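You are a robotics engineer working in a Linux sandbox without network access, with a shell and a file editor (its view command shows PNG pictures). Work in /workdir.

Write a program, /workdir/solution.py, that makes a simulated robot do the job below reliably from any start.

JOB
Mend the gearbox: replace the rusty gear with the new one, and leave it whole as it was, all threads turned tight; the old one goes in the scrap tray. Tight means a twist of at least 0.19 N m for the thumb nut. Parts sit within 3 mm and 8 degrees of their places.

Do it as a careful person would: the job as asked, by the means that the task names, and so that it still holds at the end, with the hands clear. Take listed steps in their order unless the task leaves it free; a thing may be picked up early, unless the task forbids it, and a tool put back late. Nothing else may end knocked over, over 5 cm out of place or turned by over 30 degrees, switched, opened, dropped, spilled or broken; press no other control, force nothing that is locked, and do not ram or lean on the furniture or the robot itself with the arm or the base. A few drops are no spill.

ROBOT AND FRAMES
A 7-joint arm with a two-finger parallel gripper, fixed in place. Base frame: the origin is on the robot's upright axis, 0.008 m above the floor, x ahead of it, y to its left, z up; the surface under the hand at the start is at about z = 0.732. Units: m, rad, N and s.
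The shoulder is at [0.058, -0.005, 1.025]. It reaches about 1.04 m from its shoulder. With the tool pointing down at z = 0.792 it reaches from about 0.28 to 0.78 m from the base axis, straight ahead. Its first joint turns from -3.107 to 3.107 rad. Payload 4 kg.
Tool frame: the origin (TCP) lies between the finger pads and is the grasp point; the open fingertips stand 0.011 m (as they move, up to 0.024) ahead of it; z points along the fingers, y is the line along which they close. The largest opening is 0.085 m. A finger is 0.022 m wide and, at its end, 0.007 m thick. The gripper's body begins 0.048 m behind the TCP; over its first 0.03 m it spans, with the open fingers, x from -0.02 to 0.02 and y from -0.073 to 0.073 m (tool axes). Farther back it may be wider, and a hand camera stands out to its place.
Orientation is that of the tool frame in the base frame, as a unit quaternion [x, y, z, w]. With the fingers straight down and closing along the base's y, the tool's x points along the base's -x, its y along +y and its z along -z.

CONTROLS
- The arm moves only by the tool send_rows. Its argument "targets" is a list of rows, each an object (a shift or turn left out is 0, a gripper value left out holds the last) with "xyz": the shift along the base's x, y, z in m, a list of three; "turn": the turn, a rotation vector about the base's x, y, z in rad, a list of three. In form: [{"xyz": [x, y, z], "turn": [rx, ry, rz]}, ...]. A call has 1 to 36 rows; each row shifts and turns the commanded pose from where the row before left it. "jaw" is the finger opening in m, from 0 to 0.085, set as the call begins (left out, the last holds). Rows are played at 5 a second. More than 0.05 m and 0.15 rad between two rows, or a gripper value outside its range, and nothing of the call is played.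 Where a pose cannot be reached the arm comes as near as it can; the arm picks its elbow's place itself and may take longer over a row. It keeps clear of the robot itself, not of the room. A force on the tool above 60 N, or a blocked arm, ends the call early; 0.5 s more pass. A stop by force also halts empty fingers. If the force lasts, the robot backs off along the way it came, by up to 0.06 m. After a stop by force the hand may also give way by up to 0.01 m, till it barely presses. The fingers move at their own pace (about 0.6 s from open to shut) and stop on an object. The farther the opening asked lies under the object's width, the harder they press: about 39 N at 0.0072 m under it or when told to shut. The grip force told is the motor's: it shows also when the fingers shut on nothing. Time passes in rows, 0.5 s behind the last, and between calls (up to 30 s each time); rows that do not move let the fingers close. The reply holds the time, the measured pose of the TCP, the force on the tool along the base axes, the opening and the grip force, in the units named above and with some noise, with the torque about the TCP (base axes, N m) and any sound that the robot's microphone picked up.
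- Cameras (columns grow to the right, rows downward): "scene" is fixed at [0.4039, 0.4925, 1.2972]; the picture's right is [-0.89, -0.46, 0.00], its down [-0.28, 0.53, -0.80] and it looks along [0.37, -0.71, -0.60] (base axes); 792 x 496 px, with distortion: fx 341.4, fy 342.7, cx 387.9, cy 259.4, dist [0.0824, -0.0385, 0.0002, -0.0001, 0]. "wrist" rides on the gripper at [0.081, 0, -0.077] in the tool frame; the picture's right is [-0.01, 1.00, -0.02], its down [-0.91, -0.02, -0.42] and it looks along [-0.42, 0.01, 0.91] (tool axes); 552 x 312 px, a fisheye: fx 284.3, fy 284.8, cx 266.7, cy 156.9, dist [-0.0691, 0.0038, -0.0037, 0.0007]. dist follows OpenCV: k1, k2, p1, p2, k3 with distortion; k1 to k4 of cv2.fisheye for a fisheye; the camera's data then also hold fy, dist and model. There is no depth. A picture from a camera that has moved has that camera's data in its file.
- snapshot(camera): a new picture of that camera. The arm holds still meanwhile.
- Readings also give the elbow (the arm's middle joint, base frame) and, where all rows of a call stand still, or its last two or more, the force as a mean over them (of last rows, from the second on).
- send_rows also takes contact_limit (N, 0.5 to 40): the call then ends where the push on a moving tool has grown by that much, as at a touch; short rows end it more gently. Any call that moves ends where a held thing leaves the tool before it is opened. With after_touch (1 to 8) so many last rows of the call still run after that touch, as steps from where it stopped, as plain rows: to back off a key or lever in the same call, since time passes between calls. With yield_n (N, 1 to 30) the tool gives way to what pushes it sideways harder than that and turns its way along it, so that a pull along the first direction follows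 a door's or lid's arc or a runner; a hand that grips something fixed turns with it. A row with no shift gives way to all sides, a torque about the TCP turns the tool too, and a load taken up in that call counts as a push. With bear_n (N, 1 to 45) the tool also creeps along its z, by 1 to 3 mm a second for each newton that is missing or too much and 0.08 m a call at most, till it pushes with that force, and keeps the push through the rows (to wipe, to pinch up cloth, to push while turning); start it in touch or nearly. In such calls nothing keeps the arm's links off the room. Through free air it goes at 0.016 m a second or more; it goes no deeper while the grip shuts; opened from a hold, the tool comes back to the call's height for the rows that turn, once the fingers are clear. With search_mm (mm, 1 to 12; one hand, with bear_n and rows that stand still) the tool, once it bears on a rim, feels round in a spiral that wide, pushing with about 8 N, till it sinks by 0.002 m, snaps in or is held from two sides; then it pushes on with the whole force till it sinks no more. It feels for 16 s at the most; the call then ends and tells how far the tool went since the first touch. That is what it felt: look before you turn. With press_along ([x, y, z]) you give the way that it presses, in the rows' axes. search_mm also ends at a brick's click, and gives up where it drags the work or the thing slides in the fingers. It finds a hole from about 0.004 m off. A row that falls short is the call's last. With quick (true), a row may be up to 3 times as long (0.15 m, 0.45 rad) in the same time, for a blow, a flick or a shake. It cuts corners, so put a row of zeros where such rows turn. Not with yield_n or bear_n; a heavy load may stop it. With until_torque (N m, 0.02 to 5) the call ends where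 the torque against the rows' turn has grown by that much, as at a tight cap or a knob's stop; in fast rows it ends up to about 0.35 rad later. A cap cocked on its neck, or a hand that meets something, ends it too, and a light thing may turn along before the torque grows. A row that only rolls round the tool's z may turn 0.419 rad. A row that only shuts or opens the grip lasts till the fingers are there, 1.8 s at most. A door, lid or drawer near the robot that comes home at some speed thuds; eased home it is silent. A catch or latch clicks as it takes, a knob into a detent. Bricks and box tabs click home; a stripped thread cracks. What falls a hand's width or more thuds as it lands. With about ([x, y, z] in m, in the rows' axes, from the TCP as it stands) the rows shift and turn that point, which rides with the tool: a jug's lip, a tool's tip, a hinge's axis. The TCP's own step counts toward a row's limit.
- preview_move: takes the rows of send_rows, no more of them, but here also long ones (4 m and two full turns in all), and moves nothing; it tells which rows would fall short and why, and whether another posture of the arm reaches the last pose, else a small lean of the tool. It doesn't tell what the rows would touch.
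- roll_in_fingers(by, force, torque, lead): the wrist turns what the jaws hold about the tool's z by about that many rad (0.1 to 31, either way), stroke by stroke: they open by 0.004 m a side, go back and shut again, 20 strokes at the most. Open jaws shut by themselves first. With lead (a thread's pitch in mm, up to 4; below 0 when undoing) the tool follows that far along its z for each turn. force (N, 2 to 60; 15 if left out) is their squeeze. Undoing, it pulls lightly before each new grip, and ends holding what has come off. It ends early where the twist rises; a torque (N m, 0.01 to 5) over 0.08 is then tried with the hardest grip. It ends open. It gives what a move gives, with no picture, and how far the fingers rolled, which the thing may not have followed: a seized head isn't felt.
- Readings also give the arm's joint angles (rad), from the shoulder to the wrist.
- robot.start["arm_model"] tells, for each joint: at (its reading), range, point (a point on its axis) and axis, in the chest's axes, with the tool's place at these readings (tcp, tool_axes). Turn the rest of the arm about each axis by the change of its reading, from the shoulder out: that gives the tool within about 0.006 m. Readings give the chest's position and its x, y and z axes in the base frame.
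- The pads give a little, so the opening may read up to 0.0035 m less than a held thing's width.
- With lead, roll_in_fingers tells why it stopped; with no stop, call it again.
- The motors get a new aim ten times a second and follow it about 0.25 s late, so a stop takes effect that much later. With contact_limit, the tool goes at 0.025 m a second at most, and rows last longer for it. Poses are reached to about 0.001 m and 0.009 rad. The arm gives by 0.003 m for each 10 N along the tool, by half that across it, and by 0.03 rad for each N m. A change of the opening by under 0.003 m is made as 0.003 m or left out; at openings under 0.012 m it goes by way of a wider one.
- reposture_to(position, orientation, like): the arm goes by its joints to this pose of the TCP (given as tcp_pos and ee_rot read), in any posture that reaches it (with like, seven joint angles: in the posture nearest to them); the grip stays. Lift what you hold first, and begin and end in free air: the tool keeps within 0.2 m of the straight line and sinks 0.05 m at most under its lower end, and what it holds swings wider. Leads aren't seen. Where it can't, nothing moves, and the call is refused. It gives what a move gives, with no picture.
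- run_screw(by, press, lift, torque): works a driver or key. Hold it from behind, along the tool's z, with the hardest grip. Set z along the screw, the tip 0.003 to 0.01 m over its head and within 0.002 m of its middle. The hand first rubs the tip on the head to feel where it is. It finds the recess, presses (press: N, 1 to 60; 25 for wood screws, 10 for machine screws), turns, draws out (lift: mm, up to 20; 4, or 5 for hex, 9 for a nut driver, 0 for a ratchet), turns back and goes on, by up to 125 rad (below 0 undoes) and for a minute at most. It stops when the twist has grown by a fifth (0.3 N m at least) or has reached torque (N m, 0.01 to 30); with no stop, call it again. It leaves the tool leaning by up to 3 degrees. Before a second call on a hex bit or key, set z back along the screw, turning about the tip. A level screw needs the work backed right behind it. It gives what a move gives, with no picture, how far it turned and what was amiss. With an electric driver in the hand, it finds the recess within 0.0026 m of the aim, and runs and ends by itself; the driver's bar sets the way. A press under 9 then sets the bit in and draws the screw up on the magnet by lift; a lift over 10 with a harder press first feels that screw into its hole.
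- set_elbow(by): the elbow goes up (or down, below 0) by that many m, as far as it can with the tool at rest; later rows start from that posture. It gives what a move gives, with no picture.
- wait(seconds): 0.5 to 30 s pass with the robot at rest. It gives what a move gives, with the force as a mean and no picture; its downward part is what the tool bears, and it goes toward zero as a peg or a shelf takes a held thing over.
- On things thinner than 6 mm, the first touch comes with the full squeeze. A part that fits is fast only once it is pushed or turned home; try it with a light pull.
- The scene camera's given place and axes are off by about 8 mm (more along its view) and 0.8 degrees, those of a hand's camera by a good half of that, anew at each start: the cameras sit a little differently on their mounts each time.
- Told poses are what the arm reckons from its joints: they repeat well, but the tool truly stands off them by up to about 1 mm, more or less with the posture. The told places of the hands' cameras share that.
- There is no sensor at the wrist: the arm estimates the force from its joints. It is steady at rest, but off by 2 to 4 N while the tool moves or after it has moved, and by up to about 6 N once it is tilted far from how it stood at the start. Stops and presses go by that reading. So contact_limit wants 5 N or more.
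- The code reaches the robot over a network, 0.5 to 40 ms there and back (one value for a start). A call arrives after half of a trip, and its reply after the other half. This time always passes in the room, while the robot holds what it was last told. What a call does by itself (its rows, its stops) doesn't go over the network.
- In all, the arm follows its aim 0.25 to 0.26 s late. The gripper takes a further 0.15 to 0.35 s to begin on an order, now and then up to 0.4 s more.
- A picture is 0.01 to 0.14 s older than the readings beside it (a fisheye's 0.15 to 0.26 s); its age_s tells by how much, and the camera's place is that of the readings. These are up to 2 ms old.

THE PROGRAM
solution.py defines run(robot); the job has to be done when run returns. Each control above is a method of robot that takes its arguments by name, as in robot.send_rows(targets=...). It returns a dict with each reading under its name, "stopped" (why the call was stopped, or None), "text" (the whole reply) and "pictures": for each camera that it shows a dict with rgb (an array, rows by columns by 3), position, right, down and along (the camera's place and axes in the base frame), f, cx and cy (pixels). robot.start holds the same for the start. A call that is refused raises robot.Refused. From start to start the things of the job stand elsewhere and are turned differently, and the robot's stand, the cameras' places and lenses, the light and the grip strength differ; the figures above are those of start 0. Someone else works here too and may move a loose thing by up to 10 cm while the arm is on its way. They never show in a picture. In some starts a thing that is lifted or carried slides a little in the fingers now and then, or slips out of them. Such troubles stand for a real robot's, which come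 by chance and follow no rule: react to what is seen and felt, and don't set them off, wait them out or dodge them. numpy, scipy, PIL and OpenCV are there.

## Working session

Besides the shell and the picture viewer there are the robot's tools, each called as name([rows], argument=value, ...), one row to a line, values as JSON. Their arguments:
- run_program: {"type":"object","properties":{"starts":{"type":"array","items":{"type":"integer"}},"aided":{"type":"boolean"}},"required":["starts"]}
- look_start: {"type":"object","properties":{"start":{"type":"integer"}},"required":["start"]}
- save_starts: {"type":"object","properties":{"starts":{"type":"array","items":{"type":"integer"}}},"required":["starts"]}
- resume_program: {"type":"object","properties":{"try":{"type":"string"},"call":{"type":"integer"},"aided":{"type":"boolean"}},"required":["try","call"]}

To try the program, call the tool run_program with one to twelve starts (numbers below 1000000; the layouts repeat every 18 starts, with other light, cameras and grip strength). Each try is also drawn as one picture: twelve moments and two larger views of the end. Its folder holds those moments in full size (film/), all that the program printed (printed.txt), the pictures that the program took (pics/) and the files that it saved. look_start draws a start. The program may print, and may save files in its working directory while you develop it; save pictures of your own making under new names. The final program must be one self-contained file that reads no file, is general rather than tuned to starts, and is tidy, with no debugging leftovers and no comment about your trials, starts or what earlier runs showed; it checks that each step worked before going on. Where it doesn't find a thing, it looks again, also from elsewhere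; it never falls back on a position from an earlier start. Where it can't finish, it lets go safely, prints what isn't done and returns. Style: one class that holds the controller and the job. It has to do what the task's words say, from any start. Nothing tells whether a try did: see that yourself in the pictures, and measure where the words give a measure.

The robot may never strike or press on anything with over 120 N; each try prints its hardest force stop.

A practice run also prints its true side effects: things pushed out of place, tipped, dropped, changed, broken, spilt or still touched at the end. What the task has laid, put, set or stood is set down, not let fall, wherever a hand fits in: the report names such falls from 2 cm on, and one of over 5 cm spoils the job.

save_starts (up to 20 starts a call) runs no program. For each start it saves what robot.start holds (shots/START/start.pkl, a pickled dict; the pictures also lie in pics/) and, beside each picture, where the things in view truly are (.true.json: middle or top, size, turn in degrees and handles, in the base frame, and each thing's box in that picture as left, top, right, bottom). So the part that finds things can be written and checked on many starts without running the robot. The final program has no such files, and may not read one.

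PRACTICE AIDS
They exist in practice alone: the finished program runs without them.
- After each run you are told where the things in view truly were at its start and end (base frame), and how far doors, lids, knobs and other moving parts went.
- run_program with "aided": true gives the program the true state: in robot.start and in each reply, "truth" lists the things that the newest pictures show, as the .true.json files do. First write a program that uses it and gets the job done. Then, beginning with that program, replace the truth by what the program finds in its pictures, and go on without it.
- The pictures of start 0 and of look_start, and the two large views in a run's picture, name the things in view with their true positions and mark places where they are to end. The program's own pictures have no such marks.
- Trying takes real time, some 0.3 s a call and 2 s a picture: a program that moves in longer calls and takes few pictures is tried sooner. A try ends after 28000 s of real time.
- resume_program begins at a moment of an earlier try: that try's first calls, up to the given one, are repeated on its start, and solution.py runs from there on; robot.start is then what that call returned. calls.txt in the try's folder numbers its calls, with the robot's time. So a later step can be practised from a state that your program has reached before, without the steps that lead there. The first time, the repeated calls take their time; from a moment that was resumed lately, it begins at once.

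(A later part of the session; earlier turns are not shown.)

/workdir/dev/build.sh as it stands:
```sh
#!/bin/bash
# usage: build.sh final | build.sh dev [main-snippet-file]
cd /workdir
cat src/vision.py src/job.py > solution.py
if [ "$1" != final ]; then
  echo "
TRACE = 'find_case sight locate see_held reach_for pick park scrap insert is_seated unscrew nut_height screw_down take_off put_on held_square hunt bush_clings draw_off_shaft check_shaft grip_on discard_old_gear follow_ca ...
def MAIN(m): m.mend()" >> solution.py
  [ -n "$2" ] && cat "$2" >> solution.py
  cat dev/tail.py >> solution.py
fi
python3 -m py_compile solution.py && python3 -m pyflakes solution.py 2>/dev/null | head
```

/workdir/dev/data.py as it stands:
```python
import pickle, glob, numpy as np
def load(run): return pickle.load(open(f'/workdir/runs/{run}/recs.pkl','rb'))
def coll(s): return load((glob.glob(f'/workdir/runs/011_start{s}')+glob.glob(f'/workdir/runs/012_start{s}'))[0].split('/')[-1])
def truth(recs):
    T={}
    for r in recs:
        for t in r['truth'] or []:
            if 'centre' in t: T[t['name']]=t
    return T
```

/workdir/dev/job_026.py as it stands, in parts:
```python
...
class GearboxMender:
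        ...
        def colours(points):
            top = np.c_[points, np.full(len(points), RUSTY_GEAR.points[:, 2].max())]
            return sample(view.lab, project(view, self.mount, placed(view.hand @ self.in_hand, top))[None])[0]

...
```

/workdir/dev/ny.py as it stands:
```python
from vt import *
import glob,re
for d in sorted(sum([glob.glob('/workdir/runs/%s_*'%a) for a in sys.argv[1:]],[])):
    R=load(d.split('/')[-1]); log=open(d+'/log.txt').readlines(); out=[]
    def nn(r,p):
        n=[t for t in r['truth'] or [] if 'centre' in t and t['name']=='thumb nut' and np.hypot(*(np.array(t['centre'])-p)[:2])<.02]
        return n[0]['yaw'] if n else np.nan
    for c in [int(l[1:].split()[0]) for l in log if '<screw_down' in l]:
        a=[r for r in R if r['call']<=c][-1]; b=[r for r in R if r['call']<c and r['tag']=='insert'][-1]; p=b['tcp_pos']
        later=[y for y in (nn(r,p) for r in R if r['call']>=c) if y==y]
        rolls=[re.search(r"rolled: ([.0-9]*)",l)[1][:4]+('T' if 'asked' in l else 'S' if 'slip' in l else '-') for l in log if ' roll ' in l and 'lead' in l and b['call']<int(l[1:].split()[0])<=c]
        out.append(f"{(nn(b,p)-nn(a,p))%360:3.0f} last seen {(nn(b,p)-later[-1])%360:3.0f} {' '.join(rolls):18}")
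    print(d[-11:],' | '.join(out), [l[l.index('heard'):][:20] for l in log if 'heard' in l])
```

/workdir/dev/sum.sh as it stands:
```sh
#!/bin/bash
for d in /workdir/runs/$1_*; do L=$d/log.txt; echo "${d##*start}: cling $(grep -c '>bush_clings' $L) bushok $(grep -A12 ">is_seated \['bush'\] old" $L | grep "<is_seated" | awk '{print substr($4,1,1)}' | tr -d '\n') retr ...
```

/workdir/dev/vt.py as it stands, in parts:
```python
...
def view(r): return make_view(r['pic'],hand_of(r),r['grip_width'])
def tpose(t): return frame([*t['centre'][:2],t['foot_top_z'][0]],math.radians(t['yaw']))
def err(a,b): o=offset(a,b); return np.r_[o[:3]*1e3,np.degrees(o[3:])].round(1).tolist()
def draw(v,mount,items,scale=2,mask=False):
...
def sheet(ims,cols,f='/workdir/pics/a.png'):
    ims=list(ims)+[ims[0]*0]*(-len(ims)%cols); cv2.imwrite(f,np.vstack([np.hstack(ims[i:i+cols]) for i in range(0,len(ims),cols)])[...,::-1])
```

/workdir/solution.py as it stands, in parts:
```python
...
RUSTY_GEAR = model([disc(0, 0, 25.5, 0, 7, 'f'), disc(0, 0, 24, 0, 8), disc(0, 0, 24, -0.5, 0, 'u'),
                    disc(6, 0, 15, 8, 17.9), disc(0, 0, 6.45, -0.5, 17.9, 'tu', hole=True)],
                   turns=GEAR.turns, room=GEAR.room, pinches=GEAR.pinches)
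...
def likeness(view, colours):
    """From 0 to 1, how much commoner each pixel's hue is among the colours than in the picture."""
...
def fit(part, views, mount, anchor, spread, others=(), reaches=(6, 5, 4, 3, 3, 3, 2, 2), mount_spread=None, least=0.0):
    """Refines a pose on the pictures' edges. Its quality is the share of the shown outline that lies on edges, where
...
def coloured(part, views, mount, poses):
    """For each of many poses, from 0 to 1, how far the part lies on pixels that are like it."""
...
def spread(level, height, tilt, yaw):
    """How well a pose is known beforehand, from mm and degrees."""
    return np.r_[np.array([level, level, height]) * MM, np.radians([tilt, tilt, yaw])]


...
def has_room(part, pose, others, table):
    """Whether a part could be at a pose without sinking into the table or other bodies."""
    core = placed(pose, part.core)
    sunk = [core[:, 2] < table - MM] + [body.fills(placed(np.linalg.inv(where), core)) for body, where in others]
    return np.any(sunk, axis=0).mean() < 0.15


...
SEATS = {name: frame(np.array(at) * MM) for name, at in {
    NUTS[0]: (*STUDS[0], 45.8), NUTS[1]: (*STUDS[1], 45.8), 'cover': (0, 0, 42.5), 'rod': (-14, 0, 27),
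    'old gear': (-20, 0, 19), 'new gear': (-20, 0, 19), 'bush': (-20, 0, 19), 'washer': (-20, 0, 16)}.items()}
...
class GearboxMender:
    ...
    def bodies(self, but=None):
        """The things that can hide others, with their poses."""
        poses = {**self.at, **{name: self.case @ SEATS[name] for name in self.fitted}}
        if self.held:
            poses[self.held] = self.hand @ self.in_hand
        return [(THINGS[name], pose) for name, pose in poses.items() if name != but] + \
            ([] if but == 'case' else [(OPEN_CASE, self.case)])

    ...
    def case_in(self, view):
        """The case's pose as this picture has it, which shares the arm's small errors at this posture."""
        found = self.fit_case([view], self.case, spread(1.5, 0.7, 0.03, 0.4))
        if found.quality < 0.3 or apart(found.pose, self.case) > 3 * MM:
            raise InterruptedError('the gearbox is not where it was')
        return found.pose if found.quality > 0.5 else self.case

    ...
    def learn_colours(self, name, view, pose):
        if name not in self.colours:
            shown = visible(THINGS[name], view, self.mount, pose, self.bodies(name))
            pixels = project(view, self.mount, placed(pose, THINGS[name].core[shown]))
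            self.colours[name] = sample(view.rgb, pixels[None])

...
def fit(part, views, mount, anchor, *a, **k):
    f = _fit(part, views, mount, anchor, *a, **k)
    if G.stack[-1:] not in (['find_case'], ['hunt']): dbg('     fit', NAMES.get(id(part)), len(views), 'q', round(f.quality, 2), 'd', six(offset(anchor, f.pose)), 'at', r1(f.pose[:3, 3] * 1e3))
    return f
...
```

run_program(starts=[145,146,147,148,149,150,151,152,153,154,155,156], aided=true)

```text
start 145: the program ran to its end; ended at 873 s after 310 calls; force stops 0; side effects: none; picture: runs/050_start145/film.png
truly, at the start (base frame, m): gear case middle [0.66, 0.058, 0.773], turned -150.0 degrees; gear middle [0.657, 0.329, 0.76], turned -141.0 degrees; drive pinion middle [0.71, 0.086, 0.782], turned -150.0 degrees; drive slider middle [0.604, 0.026, 0.769], turned -150.0 degrees; slider wiper middle [0.602, 0.025, 0.776], turned -150.0 degrees; gear case cover middle [0.664, 0.06, 0.794], turned -150.0 degrees; thumb nut middle [0.67, 0.121, 0.796], turned -150.0 degrees; thumb nut middle [0.65, -0.005, 0.796], turned -150.0 degrees; scrap tray top [0.705, -0.147, 0.746], turned -110.0 degrees; scrap tray middle [0.705, -0.147, 0.755], turned -110.0 degrees; green work t-shirt middle [0.748, -0.38, 0.802], its own corners (two of the hem, then the upper outer ends) [[0.788, -0.298, 0.749], [0.768, -0.337, 0.749], [0.708, -0.302, 0.765], [0.725, -0.297, 0.748]], the middle of its top edge [0.739, -0.398, 0.843], 10% lying open; small laundry basket middle [0.744, -0.386, 0.787], turned -94.0 degrees
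truly, at the end (base frame, m): gear case middle [0.66, 0.058, 0.773], turned -150.0 degrees; drive pinion middle [0.709, 0.086, 0.782], turned -150.0 degrees; drive slider middle [0.604, 0.026, 0.769], turned -150.0 degrees; slider wiper middle [0.602, 0.025, 0.776], turned -150.0 degrees; gear case cover middle [0.665, 0.061, 0.794], turned -150.0 degrees; thumb nut middle [0.67, 0.122, 0.796], turned -63.0 degrees; thumb nut middle [0.65, -0.005, 0.796], turned 44.0 degrees; rusty gear middle [0.705, -0.147, 0.755], turned -178.0 degrees; scrap tray top [0.705, -0.147, 0.746], turned -110.0 degrees; scrap tray middle [0.705, -0.147, 0.755], turned -110.0 degrees; gearbox leaflet middle [0.933, 0.154, 0.875], turned -85.0 degrees; green work t-shirt middle [0.748, -0.38, 0.802], its own corners (two of the hem, then the upper outer ends) [[0.788, -0.298, 0.749], [0.768, -0.337, 0.749], [0.708, -0.302, 0.765], [0.725, -0.297, 0.748]], the middle of its top edge [0.739, -0.398, 0.843], 10% lying open; gear board middle [0.667, 0.367, 0.751], turned -90.0 degrees; small laundry basket middle [0.744, -0.386, 0.787], turned -94.0 degrees
truly, parts that move: brown shipping carton back bottom flap turns from 90 (shut) to 0 (open) degrees: 0 at the start, 0 to 0 on the way, 0 at the end; brown shipping carton front bottom flap turns from 90 (shut) to 0 (open) degrees: 0 at the start, 0 to 0 on the way, 0 at the end; brown shipping carton left bottom flap turns from 90 (shut) to 0 (open) degrees: 0 at the start, 0 to 0 on the way, 0 at the end; brown shipping carton right bottom flap turns from 90 (shut) to 0 (open) degrees: -0 at the start, -0 to -0 on the way, -0 at the end
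The gearbox is mended.
sim 873.3 real 2032 calls 310

start 146: the program ran to its end; ended at 946 s after 327 calls; force stops 0; side effects: none; picture: runs/050_start146/film.png
truly, at the start (base frame, m): gear case middle [0.694, 0.112, 0.762], turned -61.0 degrees; gear middle [0.738, 0.36, 0.75], turned 97.0 degrees; drive pinion middle [0.667, 0.162, 0.771], turned -61.0 degrees; drive slider middle [0.726, 0.055, 0.759], turned -61.0 degrees; slider wiper middle [0.727, 0.053, 0.766], turned -61.0 degrees; gear case cover middle [0.692, 0.116, 0.783], turned -61.0 degrees; thumb nut middle [0.631, 0.123, 0.785], turned -61.0 degrees; thumb nut middle [0.757, 0.101, 0.785], turned -61.0 degrees; scrap tray top [0.847, -0.072, 0.736], turned -121.0 degrees
truly, at the end (base frame, m): gear case middle [0.694, 0.111, 0.762], turned -61.0 degrees; drive pinion middle [0.667, 0.161, 0.771], turned -61.0 degrees; drive slider middle [0.725, 0.055, 0.759], turned -61.0 degrees; slider wiper middle [0.726, 0.053, 0.766], turned -61.0 degrees; gear case cover middle [0.691, 0.115, 0.783], turned -61.0 degrees; thumb nut middle [0.631, 0.122, 0.785], turned 37.0 degrees; thumb nut middle [0.757, 0.101, 0.785], turned 129.0 degrees; rusty gear middle [0.834, -0.071, 0.745], turned -76.0 degrees; scrap tray top [0.847, -0.072, 0.736], turned -121.0 degrees; scrap tray middle [0.847, -0.072, 0.744], turned -121.0 degrees; gearbox leaflet middle [0.974, 0.269, 0.865], turned -75.0 degrees; gear board middle [0.703, 0.44, 0.74], turned -89.0 degrees
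truly, parts that move: brown shipping carton back wall turns from 90 (shut) to 0 (open) degrees: 178 at the start, 178 to 178 on the way, 178 at the end; brown shipping carton back top flap turns from 90 (shut) to 0 (open) degrees: 0 at the start, 0 to 0 on the way, 0 at the end
The gearbox is mended.
sim 945.9 real 2168 calls 327

start 147: the program ran to its end; ended at 933 s after 313 calls; force stops 0; side effects: none; picture: runs/050_start147/film.png
truly, at the start (base frame, m): gear case middle [0.706, 0.119, 0.768], turned -54.0 degrees; gear middle [0.665, 0.309, 0.756], turned 149.0 degrees; drive pinion middle [0.673, 0.165, 0.777], turned -54.0 degrees; drive slider middle [0.744, 0.066, 0.765], turned -54.0 degrees; gear case cover middle [0.703, 0.123, 0.789], turned -54.0 degrees; thumb nut middle [0.642, 0.123, 0.791], turned -54.0 degrees; thumb nut middle [0.77, 0.116, 0.791], turned -54.0 degrees; scrap tray top [0.757, -0.103, 0.742], turned -71.0 degrees; scrap tray middle [0.757, -0.103, 0.75], turned -71.0 degrees; green work t-shirt middle [0.839, -0.341, 0.797], its own corners (two of the hem, then the upper outer ends) [[0.862, -0.253, 0.744], [0.85, -0.295, 0.744], [0.785, -0.272, 0.761], [0.801, -0.264, 0.744]], the middle of its top edge [0.833, -0.36, 0.839], 10% lying open; small laundry basket middle [0.835, -0.348, 0.783], turned -83.0 degrees
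truly, at the end (base frame, m): gear case middle [0.706, 0.119, 0.768], turned -54.0 degrees; drive pinion middle [0.673, 0.165, 0.777], turned -54.0 degrees; drive slider middle [0.744, 0.067, 0.765], turned -54.0 degrees; slider wiper middle [0.745, 0.065, 0.772], turned -54.0 degrees; gear case cover middle [0.704, 0.123, 0.789], turned -54.0 degrees; thumb nut middle [0.642, 0.123, 0.791], turned -60.0 degrees; thumb nut middle [0.77, 0.116, 0.791], turned 135.0 degrees; rusty gear middle [0.757, -0.103, 0.751], turned -71.0 degrees; scrap tray top [0.757, -0.103, 0.742], turned -71.0 degrees; scrap tray middle [0.757, -0.103, 0.75], turned -71.0 degrees; gearbox leaflet middle [0.93, 0.162, 0.87], turned -88.0 degrees; gear board middle [0.655, 0.419, 0.746], turned -80.0 degrees
The gearbox is mended.
sim 932.9 real 2134 calls 313

start 148: the program ran to its end; ended at 843 s after 314 calls; force stops 0; side effects: none; picture: runs/050_start148/film.png
truly, at the start (base frame, m): gear case middle [0.471, 0.311, 0.772], turned -70.0 degrees; gear middle [0.52, 0.527, 0.759], turned 170.0 degrees; drive pinion middle [0.452, 0.365, 0.781], turned -70.0 degrees; drive slider middle [0.493, 0.25, 0.768], turned -70.0 degrees; gear case cover middle [0.469, 0.316, 0.793], turned -70.0 degrees; thumb nut middle [0.41, 0.332, 0.795], turned -70.0 degrees; thumb nut middle [0.532, 0.291, 0.795], turned -70.0 degrees; scrap tray top [0.636, 0.024, 0.745], turned -90.0 degrees
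truly, at the end (base frame, m): gear case middle [0.471, 0.311, 0.772], turned -70.0 degrees; drive pinion middle [0.452, 0.365, 0.781], turned -70.0 degrees; drive slider middle [0.493, 0.25, 0.768], turned -70.0 degrees; slider wiper middle [0.494, 0.249, 0.776], turned -70.0 degrees; gear case cover middle [0.469, 0.317, 0.793], turned -70.0 degrees; thumb nut middle [0.41, 0.332, 0.795], turned 121.0 degrees; thumb nut middle [0.531, 0.29, 0.795], turned 125.0 degrees; rusty gear middle [0.637, 0.024, 0.754], turned -110.0 degrees; scrap tray top [0.636, 0.024, 0.745], turned -90.0 degrees; gearbox leaflet middle [0.822, 0.396, 0.874], turned -90.0 degrees; scrap tray middle [0.636, 0.024, 0.754], turned -90.0 degrees; gear board middle [0.523, 0.583, 0.75], turned -93.0 degrees
The gearbox is mended.
sim 843.5 real 1816 calls 314

start 149: the program ran to its end; ended at 967 s after 347 calls; force stops 0; side effects: none; picture: runs/050_start149/film.png
truly, at the start (base frame, m): gear case middle [0.629, 0.26, 0.772], turned -50.0 degrees; gear middle [0.685, 0.55, 0.76], turned -46.0 degrees; drive pinion middle [0.593, 0.304, 0.781], turned -50.0 degrees; gear case cover middle [0.626, 0.264, 0.793], turned -50.0 degrees; thumb nut middle [0.565, 0.259, 0.795], turned -50.0 degrees; thumb nut middle [0.693, 0.262, 0.795], turned -50.0 degrees; scrap tray top [0.724, -0.007, 0.746], turned -91.0 degrees; scrap tray middle [0.724, -0.007, 0.754], turned -91.0 degrees
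truly, at the end (base frame, m): gear case middle [0.629, 0.26, 0.772], turned -50.0 degrees; drive pinion middle [0.592, 0.304, 0.781], turned -49.0 degrees; drive slider middle [0.671, 0.211, 0.769], turned -50.0 degrees; slider wiper middle [0.672, 0.209, 0.776], turned -50.0 degrees; gear case cover middle [0.626, 0.264, 0.793], turned -50.0 degrees; thumb nut middle [0.565, 0.258, 0.795], turned 38.0 degrees; thumb nut middle [0.693, 0.262, 0.795], turned 137.0 degrees; rusty gear middle [0.726, -0.005, 0.755], turned -74.0 degrees; scrap tray top [0.724, -0.007, 0.746], turned -91.0 degrees; scrap tray middle [0.724, -0.007, 0.754], turned -91.0 degrees; gearbox leaflet middle [0.944, 0.332, 0.875], turned -91.0 degrees; gear board middle [0.672, 0.541, 0.75], turned -75.0 degrees
The gearbox is mended.
sim 967.5 real 2328 calls 347

start 150: the program ran to its end; ended at 931 s after 314 calls; force stops 0; side effects: none; picture: runs/050_start150/film.png
truly, at the start (base frame, m): gear case middle [0.666, 0.039, 0.777], turned -85.0 degrees; gear middle [0.727, 0.242, 0.764], turned 175.0 degrees; drive pinion middle [0.66, 0.096, 0.786], turned -85.0 degrees; drive slider middle [0.672, -0.025, 0.773], turned -85.0 degrees; gear case cover middle [0.665, 0.044, 0.798], turned -85.0 degrees; thumb nut middle [0.612, 0.074, 0.8], turned -85.0 degrees; thumb nut middle [0.719, 0.004, 0.8], turned -85.0 degrees; scrap tray top [0.722, -0.194, 0.75], turned -89.0 degrees; scrap tray middle [0.722, -0.194, 0.759], turned -89.0 degrees
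truly, at the end (base frame, m): gear case middle [0.665, 0.039, 0.777], turned -84.0 degrees; drive pinion middle [0.66, 0.096, 0.786], turned -84.0 degrees; drive slider middle [0.672, -0.025, 0.773], turned -84.0 degrees; slider wiper middle [0.672, -0.027, 0.781], turned -84.0 degrees; gear case cover middle [0.665, 0.044, 0.798], turned -84.0 degrees; thumb nut middle [0.611, 0.074, 0.8], turned 9.0 degrees; thumb nut middle [0.719, 0.004, 0.8], turned 107.0 degrees; rusty gear middle [0.723, -0.194, 0.759], turned -106.0 degrees; scrap tray top [0.722, -0.194, 0.75], turned -89.0 degrees; scrap tray middle [0.722, -0.194, 0.759], turned -89.0 degrees; gearbox leaflet middle [1.002, 0.066, 0.879], turned -88.0 degrees; gear board middle [0.739, 0.322, 0.755], turned -92.0 degrees
The gearbox is mended.
sim 930.6 real 2279 calls 314

start 151: the program ran to its end; ended at 1081 s after 379 calls; force stops 0; side effects: none; picture: runs/050_start151/film.png
truly, at the start (base frame, m): gear case middle [0.61, -0.047, 0.777], turned -88.0 degrees; gear middle [0.79, 0.196, 0.755], turned 145.0 degrees; drive slider middle [0.612, -0.112, 0.773], turned -88.0 degrees; gear case cover middle [0.61, -0.042, 0.798], turned -88.0 degrees; thumb nut middle [0.559, -0.009, 0.8], turned -88.0 degrees; thumb nut middle [0.662, -0.086, 0.8], turned -88.0 degrees; scrap tray top [0.686, -0.254, 0.75], turned -125.0 degrees; gear board middle [0.656, 0.298, 0.755], turned -128.0 degrees
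truly, at the end (base frame, m): gear case middle [0.61, -0.047, 0.777], turned -88.0 degrees; drive pinion middle [0.609, 0.009, 0.786], turned -88.0 degrees; drive slider middle [0.612, -0.112, 0.773], turned -88.0 degrees; slider wiper middle [0.612, -0.114, 0.781], turned -88.0 degrees; gear case cover middle [0.611, -0.042, 0.798], turned -88.0 degrees; thumb nut middle [0.559, -0.009, 0.8], turned 14.0 degrees; thumb nut middle [0.662, -0.086, 0.8], turned 102.0 degrees; rusty gear middle [0.686, -0.253, 0.759], turned -108.0 degrees; scrap tray top [0.686, -0.254, 0.75], turned -125.0 degrees; scrap tray middle [0.686, -0.254, 0.759], turned -125.0 degrees; gearbox leaflet middle [0.926, 0.015, 0.879], turned -97.0 degrees; gear board middle [0.656, 0.298, 0.755], turned -128.0 degrees
truly, parts that move: brown shipping carton back bottom flap turns from 90 (shut) to 0 (open) degrees: 0 at the start, 0 to 0 on the way, 0 at the end
the old gear slipped out of the fingers
The gearbox is mended.
sim 1080.9 real 2285 calls 379

start 152: the program ran to its end; ended at 985 s after 351 calls; force stops 0; side effects: none; picture: runs/050_start152/film.png
truly, at the start (base frame, m): gear case middle [0.66, 0.015, 0.771], turned -137.0 degrees; gear middle [0.794, 0.255, 0.759], turned 37.0 degrees; drive slider middle [0.613, -0.029, 0.768], turned -137.0 degrees; gear case cover middle [0.664, 0.019, 0.792], turned -137.0 degrees; thumb nut middle [0.655, 0.079, 0.794], turned -137.0 degrees; thumb nut middle [0.665, -0.049, 0.794], turned -137.0 degrees; scrap tray top [0.746, -0.215, 0.745], turned -111.0 degrees; gear board middle [0.71, 0.322, 0.749], turned -83.0 degrees
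truly, at the end (base frame, m): gear case middle [0.66, 0.015, 0.771], turned -137.0 degrees; drive pinion middle [0.702, 0.054, 0.78], turned -137.0 degrees; drive slider middle [0.613, -0.029, 0.768], turned -137.0 degrees; slider wiper middle [0.612, -0.03, 0.775], turned -137.0 degrees; gear case cover middle [0.665, 0.019, 0.792], turned -137.0 degrees; thumb nut middle [0.655, 0.079, 0.794], turned 54.0 degrees; thumb nut middle [0.665, -0.049, 0.794], turned 51.0 degrees; rusty gear middle [0.741, -0.213, 0.754], turned -163.0 degrees; scrap tray top [0.746, -0.215, 0.745], turned -111.0 degrees; scrap tray middle [0.746, -0.215, 0.753], turned -111.0 degrees; gearbox leaflet middle [0.962, 0.035, 0.874], turned -99.0 degrees; gear board middle [0.71, 0.322, 0.749], turned -83.0 degrees
truly, parts that move: brown shipping carton back bottom flap turns from 90 (shut) to 0 (open) degrees: 0 at the start, 0 to 0 on the way, 0 at the end; brown shipping carton back wall turns from 90 (shut) to 0 (open) degrees: 178 at the start, 178 to 178 on the way, 178 at the end; brown shipping carton right bottom flap turns from 90 (shut) to 0 (open) degrees: -0 at the start, -0 to -0 on the way, -0 at the end; brown shipping carton front bottom flap turns from 90 (shut) to 0 (open) degrees: 0 at the start, 0 to 0 on the way, 0 at the end; brown shipping carton left bottom flap turns from 90 (shut) to 0 (open) degrees: 0 at the start, 0 to 0 on the way, 0 at the end; brown shipping carton left wall turns from 90 (shut) to 0 (open) degrees: 2 at the start, 2 to 2 on the way, 2 at the end
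the cover slipped out of the fingers
The gearbox is mended.
sim 985.1 real 1996 calls 351

start 153: the program ran to its end; ended at 895 s after 321 calls; force stops 0; side effects: none; picture: runs/050_start153/film.png
truly, at the start (base frame, m): gear case middle [0.603, 0.05, 0.766], turned -36.0 degrees; gear middle [0.696, 0.294, 0.754], turned -52.0 degrees; drive pinion middle [0.557, 0.083, 0.775], turned -36.0 degrees; drive slider middle [0.655, 0.011, 0.763], turned -36.0 degrees; gear case cover middle [0.599, 0.053, 0.787], turned -36.0 degrees; thumb nut middle [0.541, 0.033, 0.789], turned -36.0 degrees; thumb nut middle [0.665, 0.066, 0.789], turned -36.0 degrees; scrap tray top [0.646, -0.202, 0.74], turned -82.0 degrees; scrap tray middle [0.646, -0.202, 0.748], turned -82.0 degrees
truly, at the end (base frame, m): gear case middle [0.603, 0.049, 0.766], turned -36.0 degrees; drive pinion middle [0.557, 0.083, 0.775], turned -36.0 degrees; drive slider middle [0.655, 0.011, 0.763], turned -36.0 degrees; slider wiper middle [0.657, 0.01, 0.77], turned -36.0 degrees; gear case cover middle [0.599, 0.052, 0.787], turned -37.0 degrees; thumb nut middle [0.541, 0.033, 0.789], turned -18.0 degrees; thumb nut middle [0.665, 0.066, 0.789], turned 152.0 degrees; rusty gear middle [0.645, -0.202, 0.749], turned -55.0 degrees; scrap tray top [0.646, -0.202, 0.74], turned -82.0 degrees; gearbox leaflet middle [0.927, -0.008, 0.868], turned -80.0 degrees; scrap tray middle [0.646, -0.202, 0.748], turned -82.0 degrees; gear board middle [0.659, 0.333, 0.744], turned -88.0 degrees
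The gearbox is mended.
sim 894.8 real 2067 calls 321

start 154: the program ran to its end; ended at 950 s after 340 calls; force stops 0; side effects: none; picture: runs/050_start154/film.png
truly, at the start (base frame, m): gear case middle [0.554, 0.098, 0.77], turned -91.0 degrees; gear middle [0.593, 0.32, 0.757], turned 92.0 degrees; drive pinion middle [0.555, 0.155, 0.779], turned -91.0 degrees; drive slider middle [0.553, 0.033, 0.766], turned -91.0 degrees; gear case cover middle [0.554, 0.103, 0.791], turned -91.0 degrees; thumb nut middle [0.505, 0.139, 0.793], turned -91.0 degrees; thumb nut middle [0.603, 0.057, 0.793], turned -91.0 degrees; scrap tray top [0.684, -0.105, 0.743], turned -39.0 degrees; scrap tray middle [0.684, -0.105, 0.752], turned -39.0 degrees
truly, at the end (base frame, m): gear case middle [0.554, 0.098, 0.77], turned -91.0 degrees; drive pinion middle [0.555, 0.155, 0.779], turned -89.0 degrees; drive slider middle [0.553, 0.033, 0.766], turned -91.0 degrees; slider wiper middle [0.553, 0.031, 0.774], turned -91.0 degrees; gear case cover middle [0.554, 0.103, 0.791], turned -91.0 degrees; thumb nut middle [0.505, 0.139, 0.793], turned 95.0 degrees; thumb nut middle [0.603, 0.057, 0.793], turned 101.0 degrees; rusty gear middle [0.685, -0.105, 0.752], turned -116.0 degrees; scrap tray top [0.684, -0.105, 0.743], turned -39.0 degrees; scrap tray middle [0.684, -0.105, 0.752], turned -39.0 degrees; gearbox leaflet middle [0.873, 0.19, 0.872], turned -83.0 degrees; gear board middle [0.589, 0.411, 0.748], turned -84.0 degrees
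the rod slipped out of the fingers
the rod slipped out of the fingers
The gearbox is mended.
sim 949.8 real 2071 calls 340

start 155: the program ran to its end; ended at 957 s after 340 calls; force stops 0; side effects: none; picture: runs/050_start155/film.png
truly, at the start (base frame, m): gear case middle [0.679, 0.107, 0.769], turned -104.0 degrees; gear middle [0.739, 0.332, 0.757], turned 54.0 degrees; drive pinion middle [0.693, 0.162, 0.778], turned -104.0 degrees; drive slider middle [0.664, 0.044, 0.766], turned -104.0 degrees; slider wiper middle [0.663, 0.042, 0.773], turned -104.0 degrees; gear case cover middle [0.68, 0.112, 0.79], turned -104.0 degrees; thumb nut middle [0.64, 0.158, 0.792], turned -104.0 degrees; thumb nut middle [0.718, 0.056, 0.792], turned -104.0 degrees; scrap tray top [0.68, -0.14, 0.743], turned -86.0 degrees
truly, at the end (base frame, m): gear case middle [0.679, 0.107, 0.769], turned -104.0 degrees; drive pinion middle [0.693, 0.162, 0.778], turned -101.0 degrees; drive slider middle [0.664, 0.044, 0.766], turned -104.0 degrees; slider wiper middle [0.663, 0.042, 0.773], turned -104.0 degrees; gear case cover middle [0.68, 0.112, 0.79], turned -104.0 degrees; thumb nut middle [0.64, 0.158, 0.792], turned 72.0 degrees; thumb nut middle [0.718, 0.056, 0.792], turned 84.0 degrees; rusty gear middle [0.681, -0.14, 0.752], turned -131.0 degrees; scrap tray top [0.68, -0.14, 0.743], turned -86.0 degrees; scrap tray middle [0.68, -0.14, 0.751], turned -86.0 degrees; gearbox leaflet middle [0.932, 0.109, 0.871], turned -97.0 degrees; gear board middle [0.726, 0.426, 0.747], turned -96.0 degrees
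The gearbox is mended.
sim 956.5 real 2119 calls 340

start 156: the program ran to its end; ended at 945 s after 328 calls; force stops 0; side effects: none; picture: runs/050_start156/film.png
truly, at the start (base frame, m): gear case middle [0.669, 0.258, 0.763], turned -144.0 degrees; gear middle [0.703, 0.494, 0.75], turned -126.0 degrees; drive pinion middle [0.715, 0.292, 0.772], turned -144.0 degrees; drive slider middle [0.616, 0.22, 0.759], turned -144.0 degrees; slider wiper middle [0.614, 0.219, 0.766], turned -144.0 degrees; gear case cover middle [0.673, 0.261, 0.784], turned -144.0 degrees; thumb nut middle [0.672, 0.322, 0.786], turned -144.0 degrees; thumb nut middle [0.666, 0.194, 0.786], turned -144.0 degrees; scrap tray top [0.762, -0.015, 0.736], turned -41.0 degrees; scrap tray middle [0.762, -0.015, 0.745], turned -41.0 degrees
truly, at the end (base frame, m): gear case middle [0.668, 0.259, 0.763], turned -145.0 degrees; drive pinion middle [0.714, 0.291, 0.772], turned -140.0 degrees; drive slider middle [0.615, 0.222, 0.759], turned -145.0 degrees; slider wiper middle [0.613, 0.22, 0.766], turned -145.0 degrees; gear case cover middle [0.673, 0.262, 0.784], turned -145.0 degrees; thumb nut middle [0.672, 0.323, 0.786], turned 44.0 degrees; thumb nut middle [0.664, 0.195, 0.786], turned -52.0 degrees; rusty gear middle [0.763, -0.015, 0.745], turned -175.0 degrees; scrap tray top [0.762, -0.015, 0.736], turned -41.0 degrees; scrap tray middle [0.762, -0.015, 0.745], turned -41.0 degrees; gearbox leaflet middle [0.954, 0.29, 0.865], turned -78.0 degrees; gear board middle [0.655, 0.515, 0.741], turned -101.0 degrees
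The gearbox is mended.
sim 945.4 real 2083 calls 328
```

```bash
cd /workdir/dev; python3 ny.py 050; ./sum.sh 050
```

```text
50_start145  26 last seen  26 7.85T              |  23 last seen  23 8.02T              []
50_start146  21 last seen  21 8.02T              |  21 last seen  21 7.95T              []
50_start147  23 last seen  23 8.02T              |  21 last seen  21 12.4T              []
50_start148  26 last seen  26 7.94T              |  22 last seen  22 2.61T              []
50_start149  24 last seen  24 3.54T              |  22 last seen  22 7.95T              []
50_start150  26 last seen  26 12.0T              |  23 last seen  23 7.95T              []
50_start151  22 last seen  22 8.20T              |  21 last seen  21 7.85T              []
50_start152  22 last seen  22 3.47T              |  22 last seen  22 7.85T              []
50_start153  22 last seen  22 3.68T              |  22 last seen  22 7.85T              []
50_start154  26 last seen  25 12.4T              |  24 last seen  24 3.7T               []
50_start155  37 last seen  37 8.30T              |  23 last seen  23 3.45T              []
50_start156  25 last seen  25 7.95T              |  23 last seen  23 8.76T              []
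145: cling 3 bushok T retry 0 hunt 0 notsq 0 search 0 mesh 0 liftF 1 seatF 0 tight T T 
146: cling 1 bushok T retry 1 hunt 0 notsq 1 search 1 mesh 0 liftF 0 seatF 0 tight T T 
147: cling 7 bushok T retry 0 hunt 0 notsq 0 search 0 mesh 0 liftF 0 seatF 0 tight T T 
148: cling 3 bushok T retry 0 hunt 0 notsq 0 search 0 mesh 0 liftF 2 seatF 0 tight T T 
149: cling 3 bushok T retry 1 hunt 0 notsq 1 search 2 mesh 2 liftF 0 seatF 0 tight T T 
150: cling 7 bushok T retry 0 hunt 0 notsq 0 search 2 mesh 0 liftF 0 seatF 0 tight T T 
151: cling 6 bushok T retry 2 hunt 6 notsq 1 search 0 mesh 0 liftF 0 seatF 0 tight T T 
152: cling 1 bushok T retry 2 hunt 2 notsq 1 search 0 mesh 0 liftF 0 seatF 0 tight T T 
153: cling 3 bushok T retry 0 hunt 0 notsq 0 search 2 mesh 0 liftF 0 seatF 0 tight T T 
154: cling 3 bushok T retry 2 hunt 2 notsq 0 search 1 mesh 0 liftF 0 seatF 0 tight T T 
155: cling 4 bushok T retry 1 hunt 0 notsq 1 search 2 mesh 1 liftF 0 seatF 0 tight T T 
156: cling 1 bushok T retry 1 hunt 0 notsq 1 search 2 mesh 1 liftF 0 seatF 0 tight T T 
```

```bash
cd /workdir/dev; grep -n 'HUNT\|!scrap\|!draw\|!lift\|!park\|<discard\|<pick F' ../runs/050_start15[124]/log.txt | cut -c9-170 | sed 's/  */ /g'; echo; grep -h 'HUNT old gear' ../runs/0[345]*/log.txt | cut -c1-120 | sed 's/  */ /g' | head -60
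```

```text
050_start151/log.txt:298:[131 376] !draw_off_shaft InterruptedError('the old gear slipped out of the fingers')
050_start151/log.txt:320:[142 402] HUNT old gear 0.56 [608.8, -28.3, 767.8] tilt 0 [([0.61, -0.027, 0.774], 0)]
050_start151/log.txt:328:[148 425] HUNT old gear 0.42 [610.4, -28.7, 766.8] tilt 0 [([0.61, -0.027, 0.774], 0)]
050_start151/log.txt:336:[154 447] HUNT old gear 0.26 [608.9, -29.1, 766.7] tilt 0 [([0.61, -0.027, 0.774], 0)]
050_start151/log.txt:344:[160 471] HUNT old gear 0.29 [610.1, -28.5, 769.0] tilt 0 [([0.61, -0.027, 0.774], 0)]
050_start151/log.txt:352:[166 494] HUNT old gear 0.31 [640.7, -254.6, 768.2] tilt 37 [([0.61, -0.027, 0.774], 0)]
050_start151/log.txt:360:[172 516] HUNT old gear 0.2 [607.7, -28.8, 767.9] tilt 0 [([0.61, -0.027, 0.774], 0)]
050_start151/log.txt:472:[196 583] <discard_old_gear True
050_start152/log.txt:182:[99 318] !park InterruptedError('the cover slipped out of the fingers')
050_start152/log.txt:203:[110 342] HUNT cover 0.87 [618.7, -9.2, 787.9] tilt 0 [([0.617, -0.011, 0.793], 0)]
050_start152/log.txt:211:[116 368] HUNT cover 0.93 [618.8, -9.2, 787.9] tilt 0 [([0.617, -0.011, 0.793], 0)]
050_start152/log.txt:383:[162 474] <discard_old_gear True
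050_start154/log.txt:206:[110 328] !lift InterruptedError('the rod slipped out of the fingers')
050_start154/log.txt:228:[121 353] HUNT rod 0.76 [554.1, 95.8, 770.2] tilt 0 [([0.554, 0.095, 0.77], 0)]
050_start154/log.txt:393:[158 444] <discard_old_gear True
050_start154/log.txt:529:[187 526] !lift InterruptedError('the rod slipped out of the fingers')
050_start154/log.txt:551:[198 552] HUNT rod 0.79 [497.8, -85.1, 743.8] tilt 0 [([0.497, -0.086, 0.743], 0)]

[219 616] HUNT old gear 0.92 [654.9, 81.5, 746.1] tilt 180 [([0.654, 0.082, 0.741], 180)]
[225 639] HUNT old gear 0.94 [656.2, 83.3, 746.5] tilt 180 [([0.654, 0.082, 0.741], 180)]
[242 686] HUNT old gear 0.92 [655.4, 81.6, 745.8] tilt 180 [([0.655, 0.082, 0.741], 180)]
[258 729] HUNT old gear 0.87 [655.8, 81.7, 745.5] tilt 180 [([0.655, 0.082, 0.741], 180)]
[274 773] HUNT old gear 0.91 [656.2, 83.2, 745.9] tilt 180 [([0.655, 0.082, 0.741], 180)]
[291 822] HUNT old gear 0.87 [656.2, 82.3, 745.9] tilt 180 [([0.655, 0.082, 0.741], 180)]
[307 866] HUNT old gear 0.92 [655.7, 81.5, 745.7] tilt 180 [([0.655, 0.082, 0.741], 180)]
[323 910] HUNT old gear 0.92 [655.9, 81.9, 745.1] tilt 180 [([0.655, 0.082, 0.741], 180)]
[339 956] HUNT old gear 0.92 [654.5, 82.9, 746.0] tilt 180 [([0.655, 0.082, 0.741], 180)]
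[355 1001] HUNT old gear 0.94 [656.8, 82.0, 746.8] tilt 180 [([0.655, 0.083, 0.741], 180)]
[203 546] HUNT old gear 0.65 [557.6, 83.4, 763.4] tilt 1 []
[209 567] HUNT old gear 0.49 [556.8, 83.2, 764.3] tilt 0 []
[215 589] HUNT old gear 0.28 [558.3, 464.1, 753.8] tilt 40 [([0.558, 0.084, 0.769], 0)]
[221 612] HUNT old gear 0.58 [558.4, 76.0, 770.9] tilt 5 [([0.558, 0.084, 0.769], 0)]
[227 634] HUNT old gear 0.3 [395.7, -53.7, 757.7] tilt 154 [([0.558, 0.084, 0.769], 0)]
[233 656] HUNT old gear 0.38 [125.1, 420.0, 761.9] tilt 150 []
[171 482] HUNT old gear 0.74 [743.0, -198.6, 758.8] tilt 0 [([0.744, -0.198, 0.761], 0)]
[173 465] HUNT old gear 0.74 [701.0, -148.8, 749.3] tilt 0 [([0.702, -0.149, 0.755], 0)]
[151 426] HUNT old gear 0.76 [684.7, -254.2, 754.7] tilt 0 [([0.685, -0.253, 0.759], 0)]
[153 440] HUNT old gear 0.68 [623.0, 4.5, 751.2] tilt 180 [([0.622, 0.005, 0.748], 180)]
[159 463] HUNT old gear 0.93 [622.1, 4.6, 750.3] tilt 180 [([0.622, 0.005, 0.748], 180)]
[180 504] HUNT old gear 0.71 [686.2, -133.6, 748.5] tilt 0 [([0.687, -0.133, 0.754], 0)]
[170 489] HUNT old gear 0.73 [672.5, -78.6, 753.7] tilt 0 [([0.672, -0.076, 0.757], 0)]
[259 742] HUNT old gear 0.78 [833.1, -70.9, 740.3] tilt 0 [([0.833, -0.069, 0.745], 0)]
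[265 764] HUNT old gear 0.78 [833.3, -70.7, 739.2] tilt 0 [([0.833, -0.069, 0.745], 0)]
[149 431] HUNT old gear 0.74 [686.6, -252.3, 755.3] tilt 0 [([0.686, -0.252, 0.759], 0)]
[209 606] HUNT old gear 0.67 [834.1, -72.9, 740.7] tilt 0 [([0.835, -0.071, 0.745], 0)]
[215 628] HUNT old gear 0.65 [834.6, -73.6, 740.5] tilt 0 [([0.835, -0.071, 0.745], 0)]
[221 652] HUNT old gear 0.61 [834.1, -73.2, 740.4] tilt 0 [([0.835, -0.071, 0.745], 0)]
[227 674] HUNT old gear 0.68 [834.9, -72.6, 740.6] tilt 0 [([0.835, -0.071, 0.745], 0)]
[170 482] HUNT old gear 0.54 [685.2, -252.7, 754.1] tilt 0 [([0.685, -0.252, 0.759], 0)]
[176 505] HUNT old gear 0.53 [684.5, -252.7, 753.9] tilt 0 [([0.685, -0.252, 0.759], 0)]
[182 528] HUNT old gear 0.57 [685.5, -252.8, 754.6] tilt 0 [([0.685, -0.252, 0.759], 0)]
[188 550] HUNT old gear 0.46 [684.7, -252.8, 753.7] tilt 0 [([0.685, -0.252, 0.759], 0)]
[194 576] HUNT old gear 0.45 [685.2, -252.8, 754.1] tilt 0 [([0.685, -0.252, 0.759], 0)]
[200 599] HUNT old gear 0.2 [605.1, -249.8, 785.3] tilt 95 [([0.685, -0.252, 0.759], 0)]
[206 622] HUNT old gear 0.39 [648.7, -212.7, 780.3] tilt 129 [([0.685, -0.252, 0.759], 0)]
[142 402] HUNT old gear 0.56 [608.8, -28.3, 767.8] tilt 0 [([0.61, -0.027, 0.774], 0)]
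[148 425] HUNT old gear 0.42 [610.4, -28.7, 766.8] tilt 0 [([0.61, -0.027, 0.774], 0)]
[154 447] HUNT old gear 0.26 [608.9, -29.1, 766.7] tilt 0 [([0.61, -0.027, 0.774], 0)]
[160 471] HUNT old gear 0.29 [610.1, -28.5, 769.0] tilt 0 [([0.61, -0.027, 0.774], 0)]
[166 494] HUNT old gear 0.31 [640.7, -254.6, 768.2] tilt 37 [([0.61, -0.027, 0.774], 0)]
[172 516] HUNT old gear 0.2 [607.7, -28.8, 767.9] tilt 0 [([0.61, -0.027, 0.774], 0)]
```

```bash
cd /workdir/dev; cat vt.py | head -40; cat rcol.py; ls *.py | tr '\n' ' '
```

```text
import sys,time; sys.path.insert(0,'/workdir/dev'); sys.path.insert(0,'/workdir/src')
from data import *; from vision import *
def hand_of(r):
    h=frame(r['tcp_pos']); h[:3,:3]=Rotation.from_quat(r['ee_rot']).as_matrix()@np.diag([-1,1,-1]); return h
def view(r): return make_view(r['pic'],hand_of(r),r['grip_width'])
def tpose(t): return frame([*t['centre'][:2],t['foot_top_z'][0]],math.radians(t['yaw']))
def err(a,b): o=offset(a,b); return np.r_[o[:3]*1e3,np.degrees(o[3:])].round(1).tolist()
def draw(v,mount,items,scale=2,mask=False):
    rgb=v.rgb*(0.5+0.5*clear_pixels(v,mount)[...,None])+(1-clear_pixels(v,mount)[...,None])*[0,0.15,0] if mask else v.rgb
    im=cv2.resize((rgb*255).astype(np.uint8),None,fx=scale,fy=scale,interpolation=cv2.INTER_CUBIC)
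    for part,pose,*o in items:
        s=visible(part,v,mount,pose,o[0] if o else ())
        if not s.any(): continue
        m=match(part,v,mount,pose,s,2)
        for q,h in zip(project(v,mount,placed(pose,part.points[s])),m.hits): cv2.circle(im,tuple(np.round(((q+.5)*scale-.5)*16).astype(int).tolist()),16,(0,255,255) if h else (255,0,0),-1,cv2.LINE_AA,4)
    return im
def sheet(ims,cols,f='/workdir/pics/a.png'):
    ims=list(ims)+[ims[0]*0]*(-len(ims)%cols); cv2.imwrite(f,np.vstack([np.hstack(ims[i:i+cols]) for i in range(0,len(ims),cols)])[...,::-1])
from vt import *
R=load(sys.argv[1])
k=[i for i in range(len(R)) if 'new gear' in R[i]['at']][0]
v=view(R[k]); p=R[k+1]['at']['new gear']; m=R[k]['mount']
c=sample(v.rgb,project(v,m,placed(p,GEAR.core[visible(GEAR,v,m,p,[])]))[None])
print("    m.colours['new gear']=m.colours[NUTS[0]]=np.array(%r,np.float32)"%(c.astype(float).round(3).tolist(),))
g,b=bare_table([view(r) for r in R[:6]],m,R[k]['case'][:3,3],.45,.005)
print("    m.grid=level_grid(np.array(%r),.45,.005); m.bare=np.unpackbits(np.frombuffer(bytes.fromhex(%r),np.uint8))[:%d].reshape(%r)>0"%(R[k]['case'][:3,3].tolist(),np.packbits(b).tobytes().hex(),b.size,b.shape))
ba.py base.py bz.py d1.py d2.py d3.py data.py dims.py e1.py e2.py e3.py e4.py e5.py e6.py e7.py ed.py gi.py j.py job_016.py job_026.py job_033.py job_034.py job_039.py job_046.py job_047.py k.py k2.py lk.py m1.py m10.py m2.py m3.py m4.py m5.py m6.py m7.py m8.py m9.py mem.py mk_cal.py mkb.py mkg.py mkset.py mont.py ny.py ov.py q.py r.py rcol.py restore.py s.py show.py t1.py t10.py t11.py t12.py t2.py t3.py t4.py t5.py t6.py t65.py t7.py t8.py t9.py tail.py tb.py tb2.py tb3.py tg.py tg2.py tg3.py tg4.py th.py th2.py to1.py tq.py ty.py v0.py v3.py vision_016.py vision_026.py vision_033.py vision_034.py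 vision_039.py vt.py 
```

```bash
cd /workdir/dev; cat > og.py <<'E'
from vt import *
import importlib, solution as S, glob, re
def mk(r):
    class Rb: start=r
    m=S.GearboxMender(Rb); m.mount=r['mount']; m.case=r['case']; m.table=r['case'][2,3]; m.at=dict(r['at']); m.fitted=set(r['fitted']); return m
ims=[]
for run in sys.argv[1:]:
    R=load(run); log=open('/workdir/runs/%s/log.txt'%run).readlines()
    # colours as learnt
    c=[int(l[1:].split()[0]) for l in log if ">reach_for ['old gear']" in l][0]
    r=[r for r in R if r['call']>c][0]; m=mk(r); v=view(r)
    pose=fit(RUSTY_GEAR,[v],m.mount,m.case_in(v)@S.SEATS['old gear'],spread(.3,.1,.05,.3),m.bodies('old gear')).pose
    m.learn_colours('old gear',v,pose); col=m.colours['old gear']
    print(run,'colour',np.median(col[0],0).round(2),col.shape)
    for l in [l for l in log if 'HUNT old gear' in l][:1]:
        c=int(l[1:].split()[0]); rs=[r for r in R if r['call']<=c][-3:]; m=mk(rs[0]); vs=[view(r) for r in rs]
        t=[t for r in rs for t in r['truth'] or [] if t['name']=='rusty gear'][-1]
        others=m.bodies('old gear')
        for v in vs: v.like=likeness(v,col)
        f=fit(RUSTY_GEAR,vs,m.mount,tpose(t),spread(2,2,.05,5),others,least=.3)
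        print(l.strip()[:70],'| fit',round(f.quality,2),'colour',coloured(RUSTY_GEAR,vs,m.mount,f.pose[None])[0].round(2),'room',has_room(RUSTY_GEAR,f.pose,others,m.table),err(tpose(t),f.pose))
        ims+=[draw(v,m.mount,[(RUSTY_GEAR,f.pose,others)],1) for v in vs[1:]]+[np.dstack([vs[2].like*255]*3).astype(np.uint8)]
sheet(ims,3)
E
cd ..; cp solution.py /tmp/keep.py; dev/build.sh final; cd dev; grep -l 'HUNT old gear' ../runs/0[345]*/log.txt; python3 og.py 050_start151 047_start115
```

```text
../runs/031_start30/log.txt
../runs/031_start32/log.txt
../runs/031_start35/log.txt
../runs/031_start37/log.txt
../runs/034_start61/log.txt
../runs/036_start65/log.txt
../runs/036_start68/log.txt
../runs/036_start71/log.txt
../runs/036_start74/log.txt
../runs/043_start79/log.txt
../runs/046_start92/log.txt
../runs/047_start115/log.txt
../runs/050_start151/log.txt
050_start151 colour [0.43 0.28 0.22] (1, 95, 3)
[142 402]    HUNT old gear 0.56 [608.8, -28.3, 767.8] tilt 0 [([0.61,  | fit 0.58 colour 0.57 room True [0.2, -1.2, -1.4, -0.0, 0.0, 1.4]
047_start115 colour [0.38 0.28 0.25] (1, 102, 3)
[170 482]    HUNT old gear 0.54 [685.2, -252.7, 754.1] tilt 0 [([0.685 | fit 0.82 colour 0.44 room True [-0.4, 0.2, -0.2, -0.0, 0.0, 6.1]
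```

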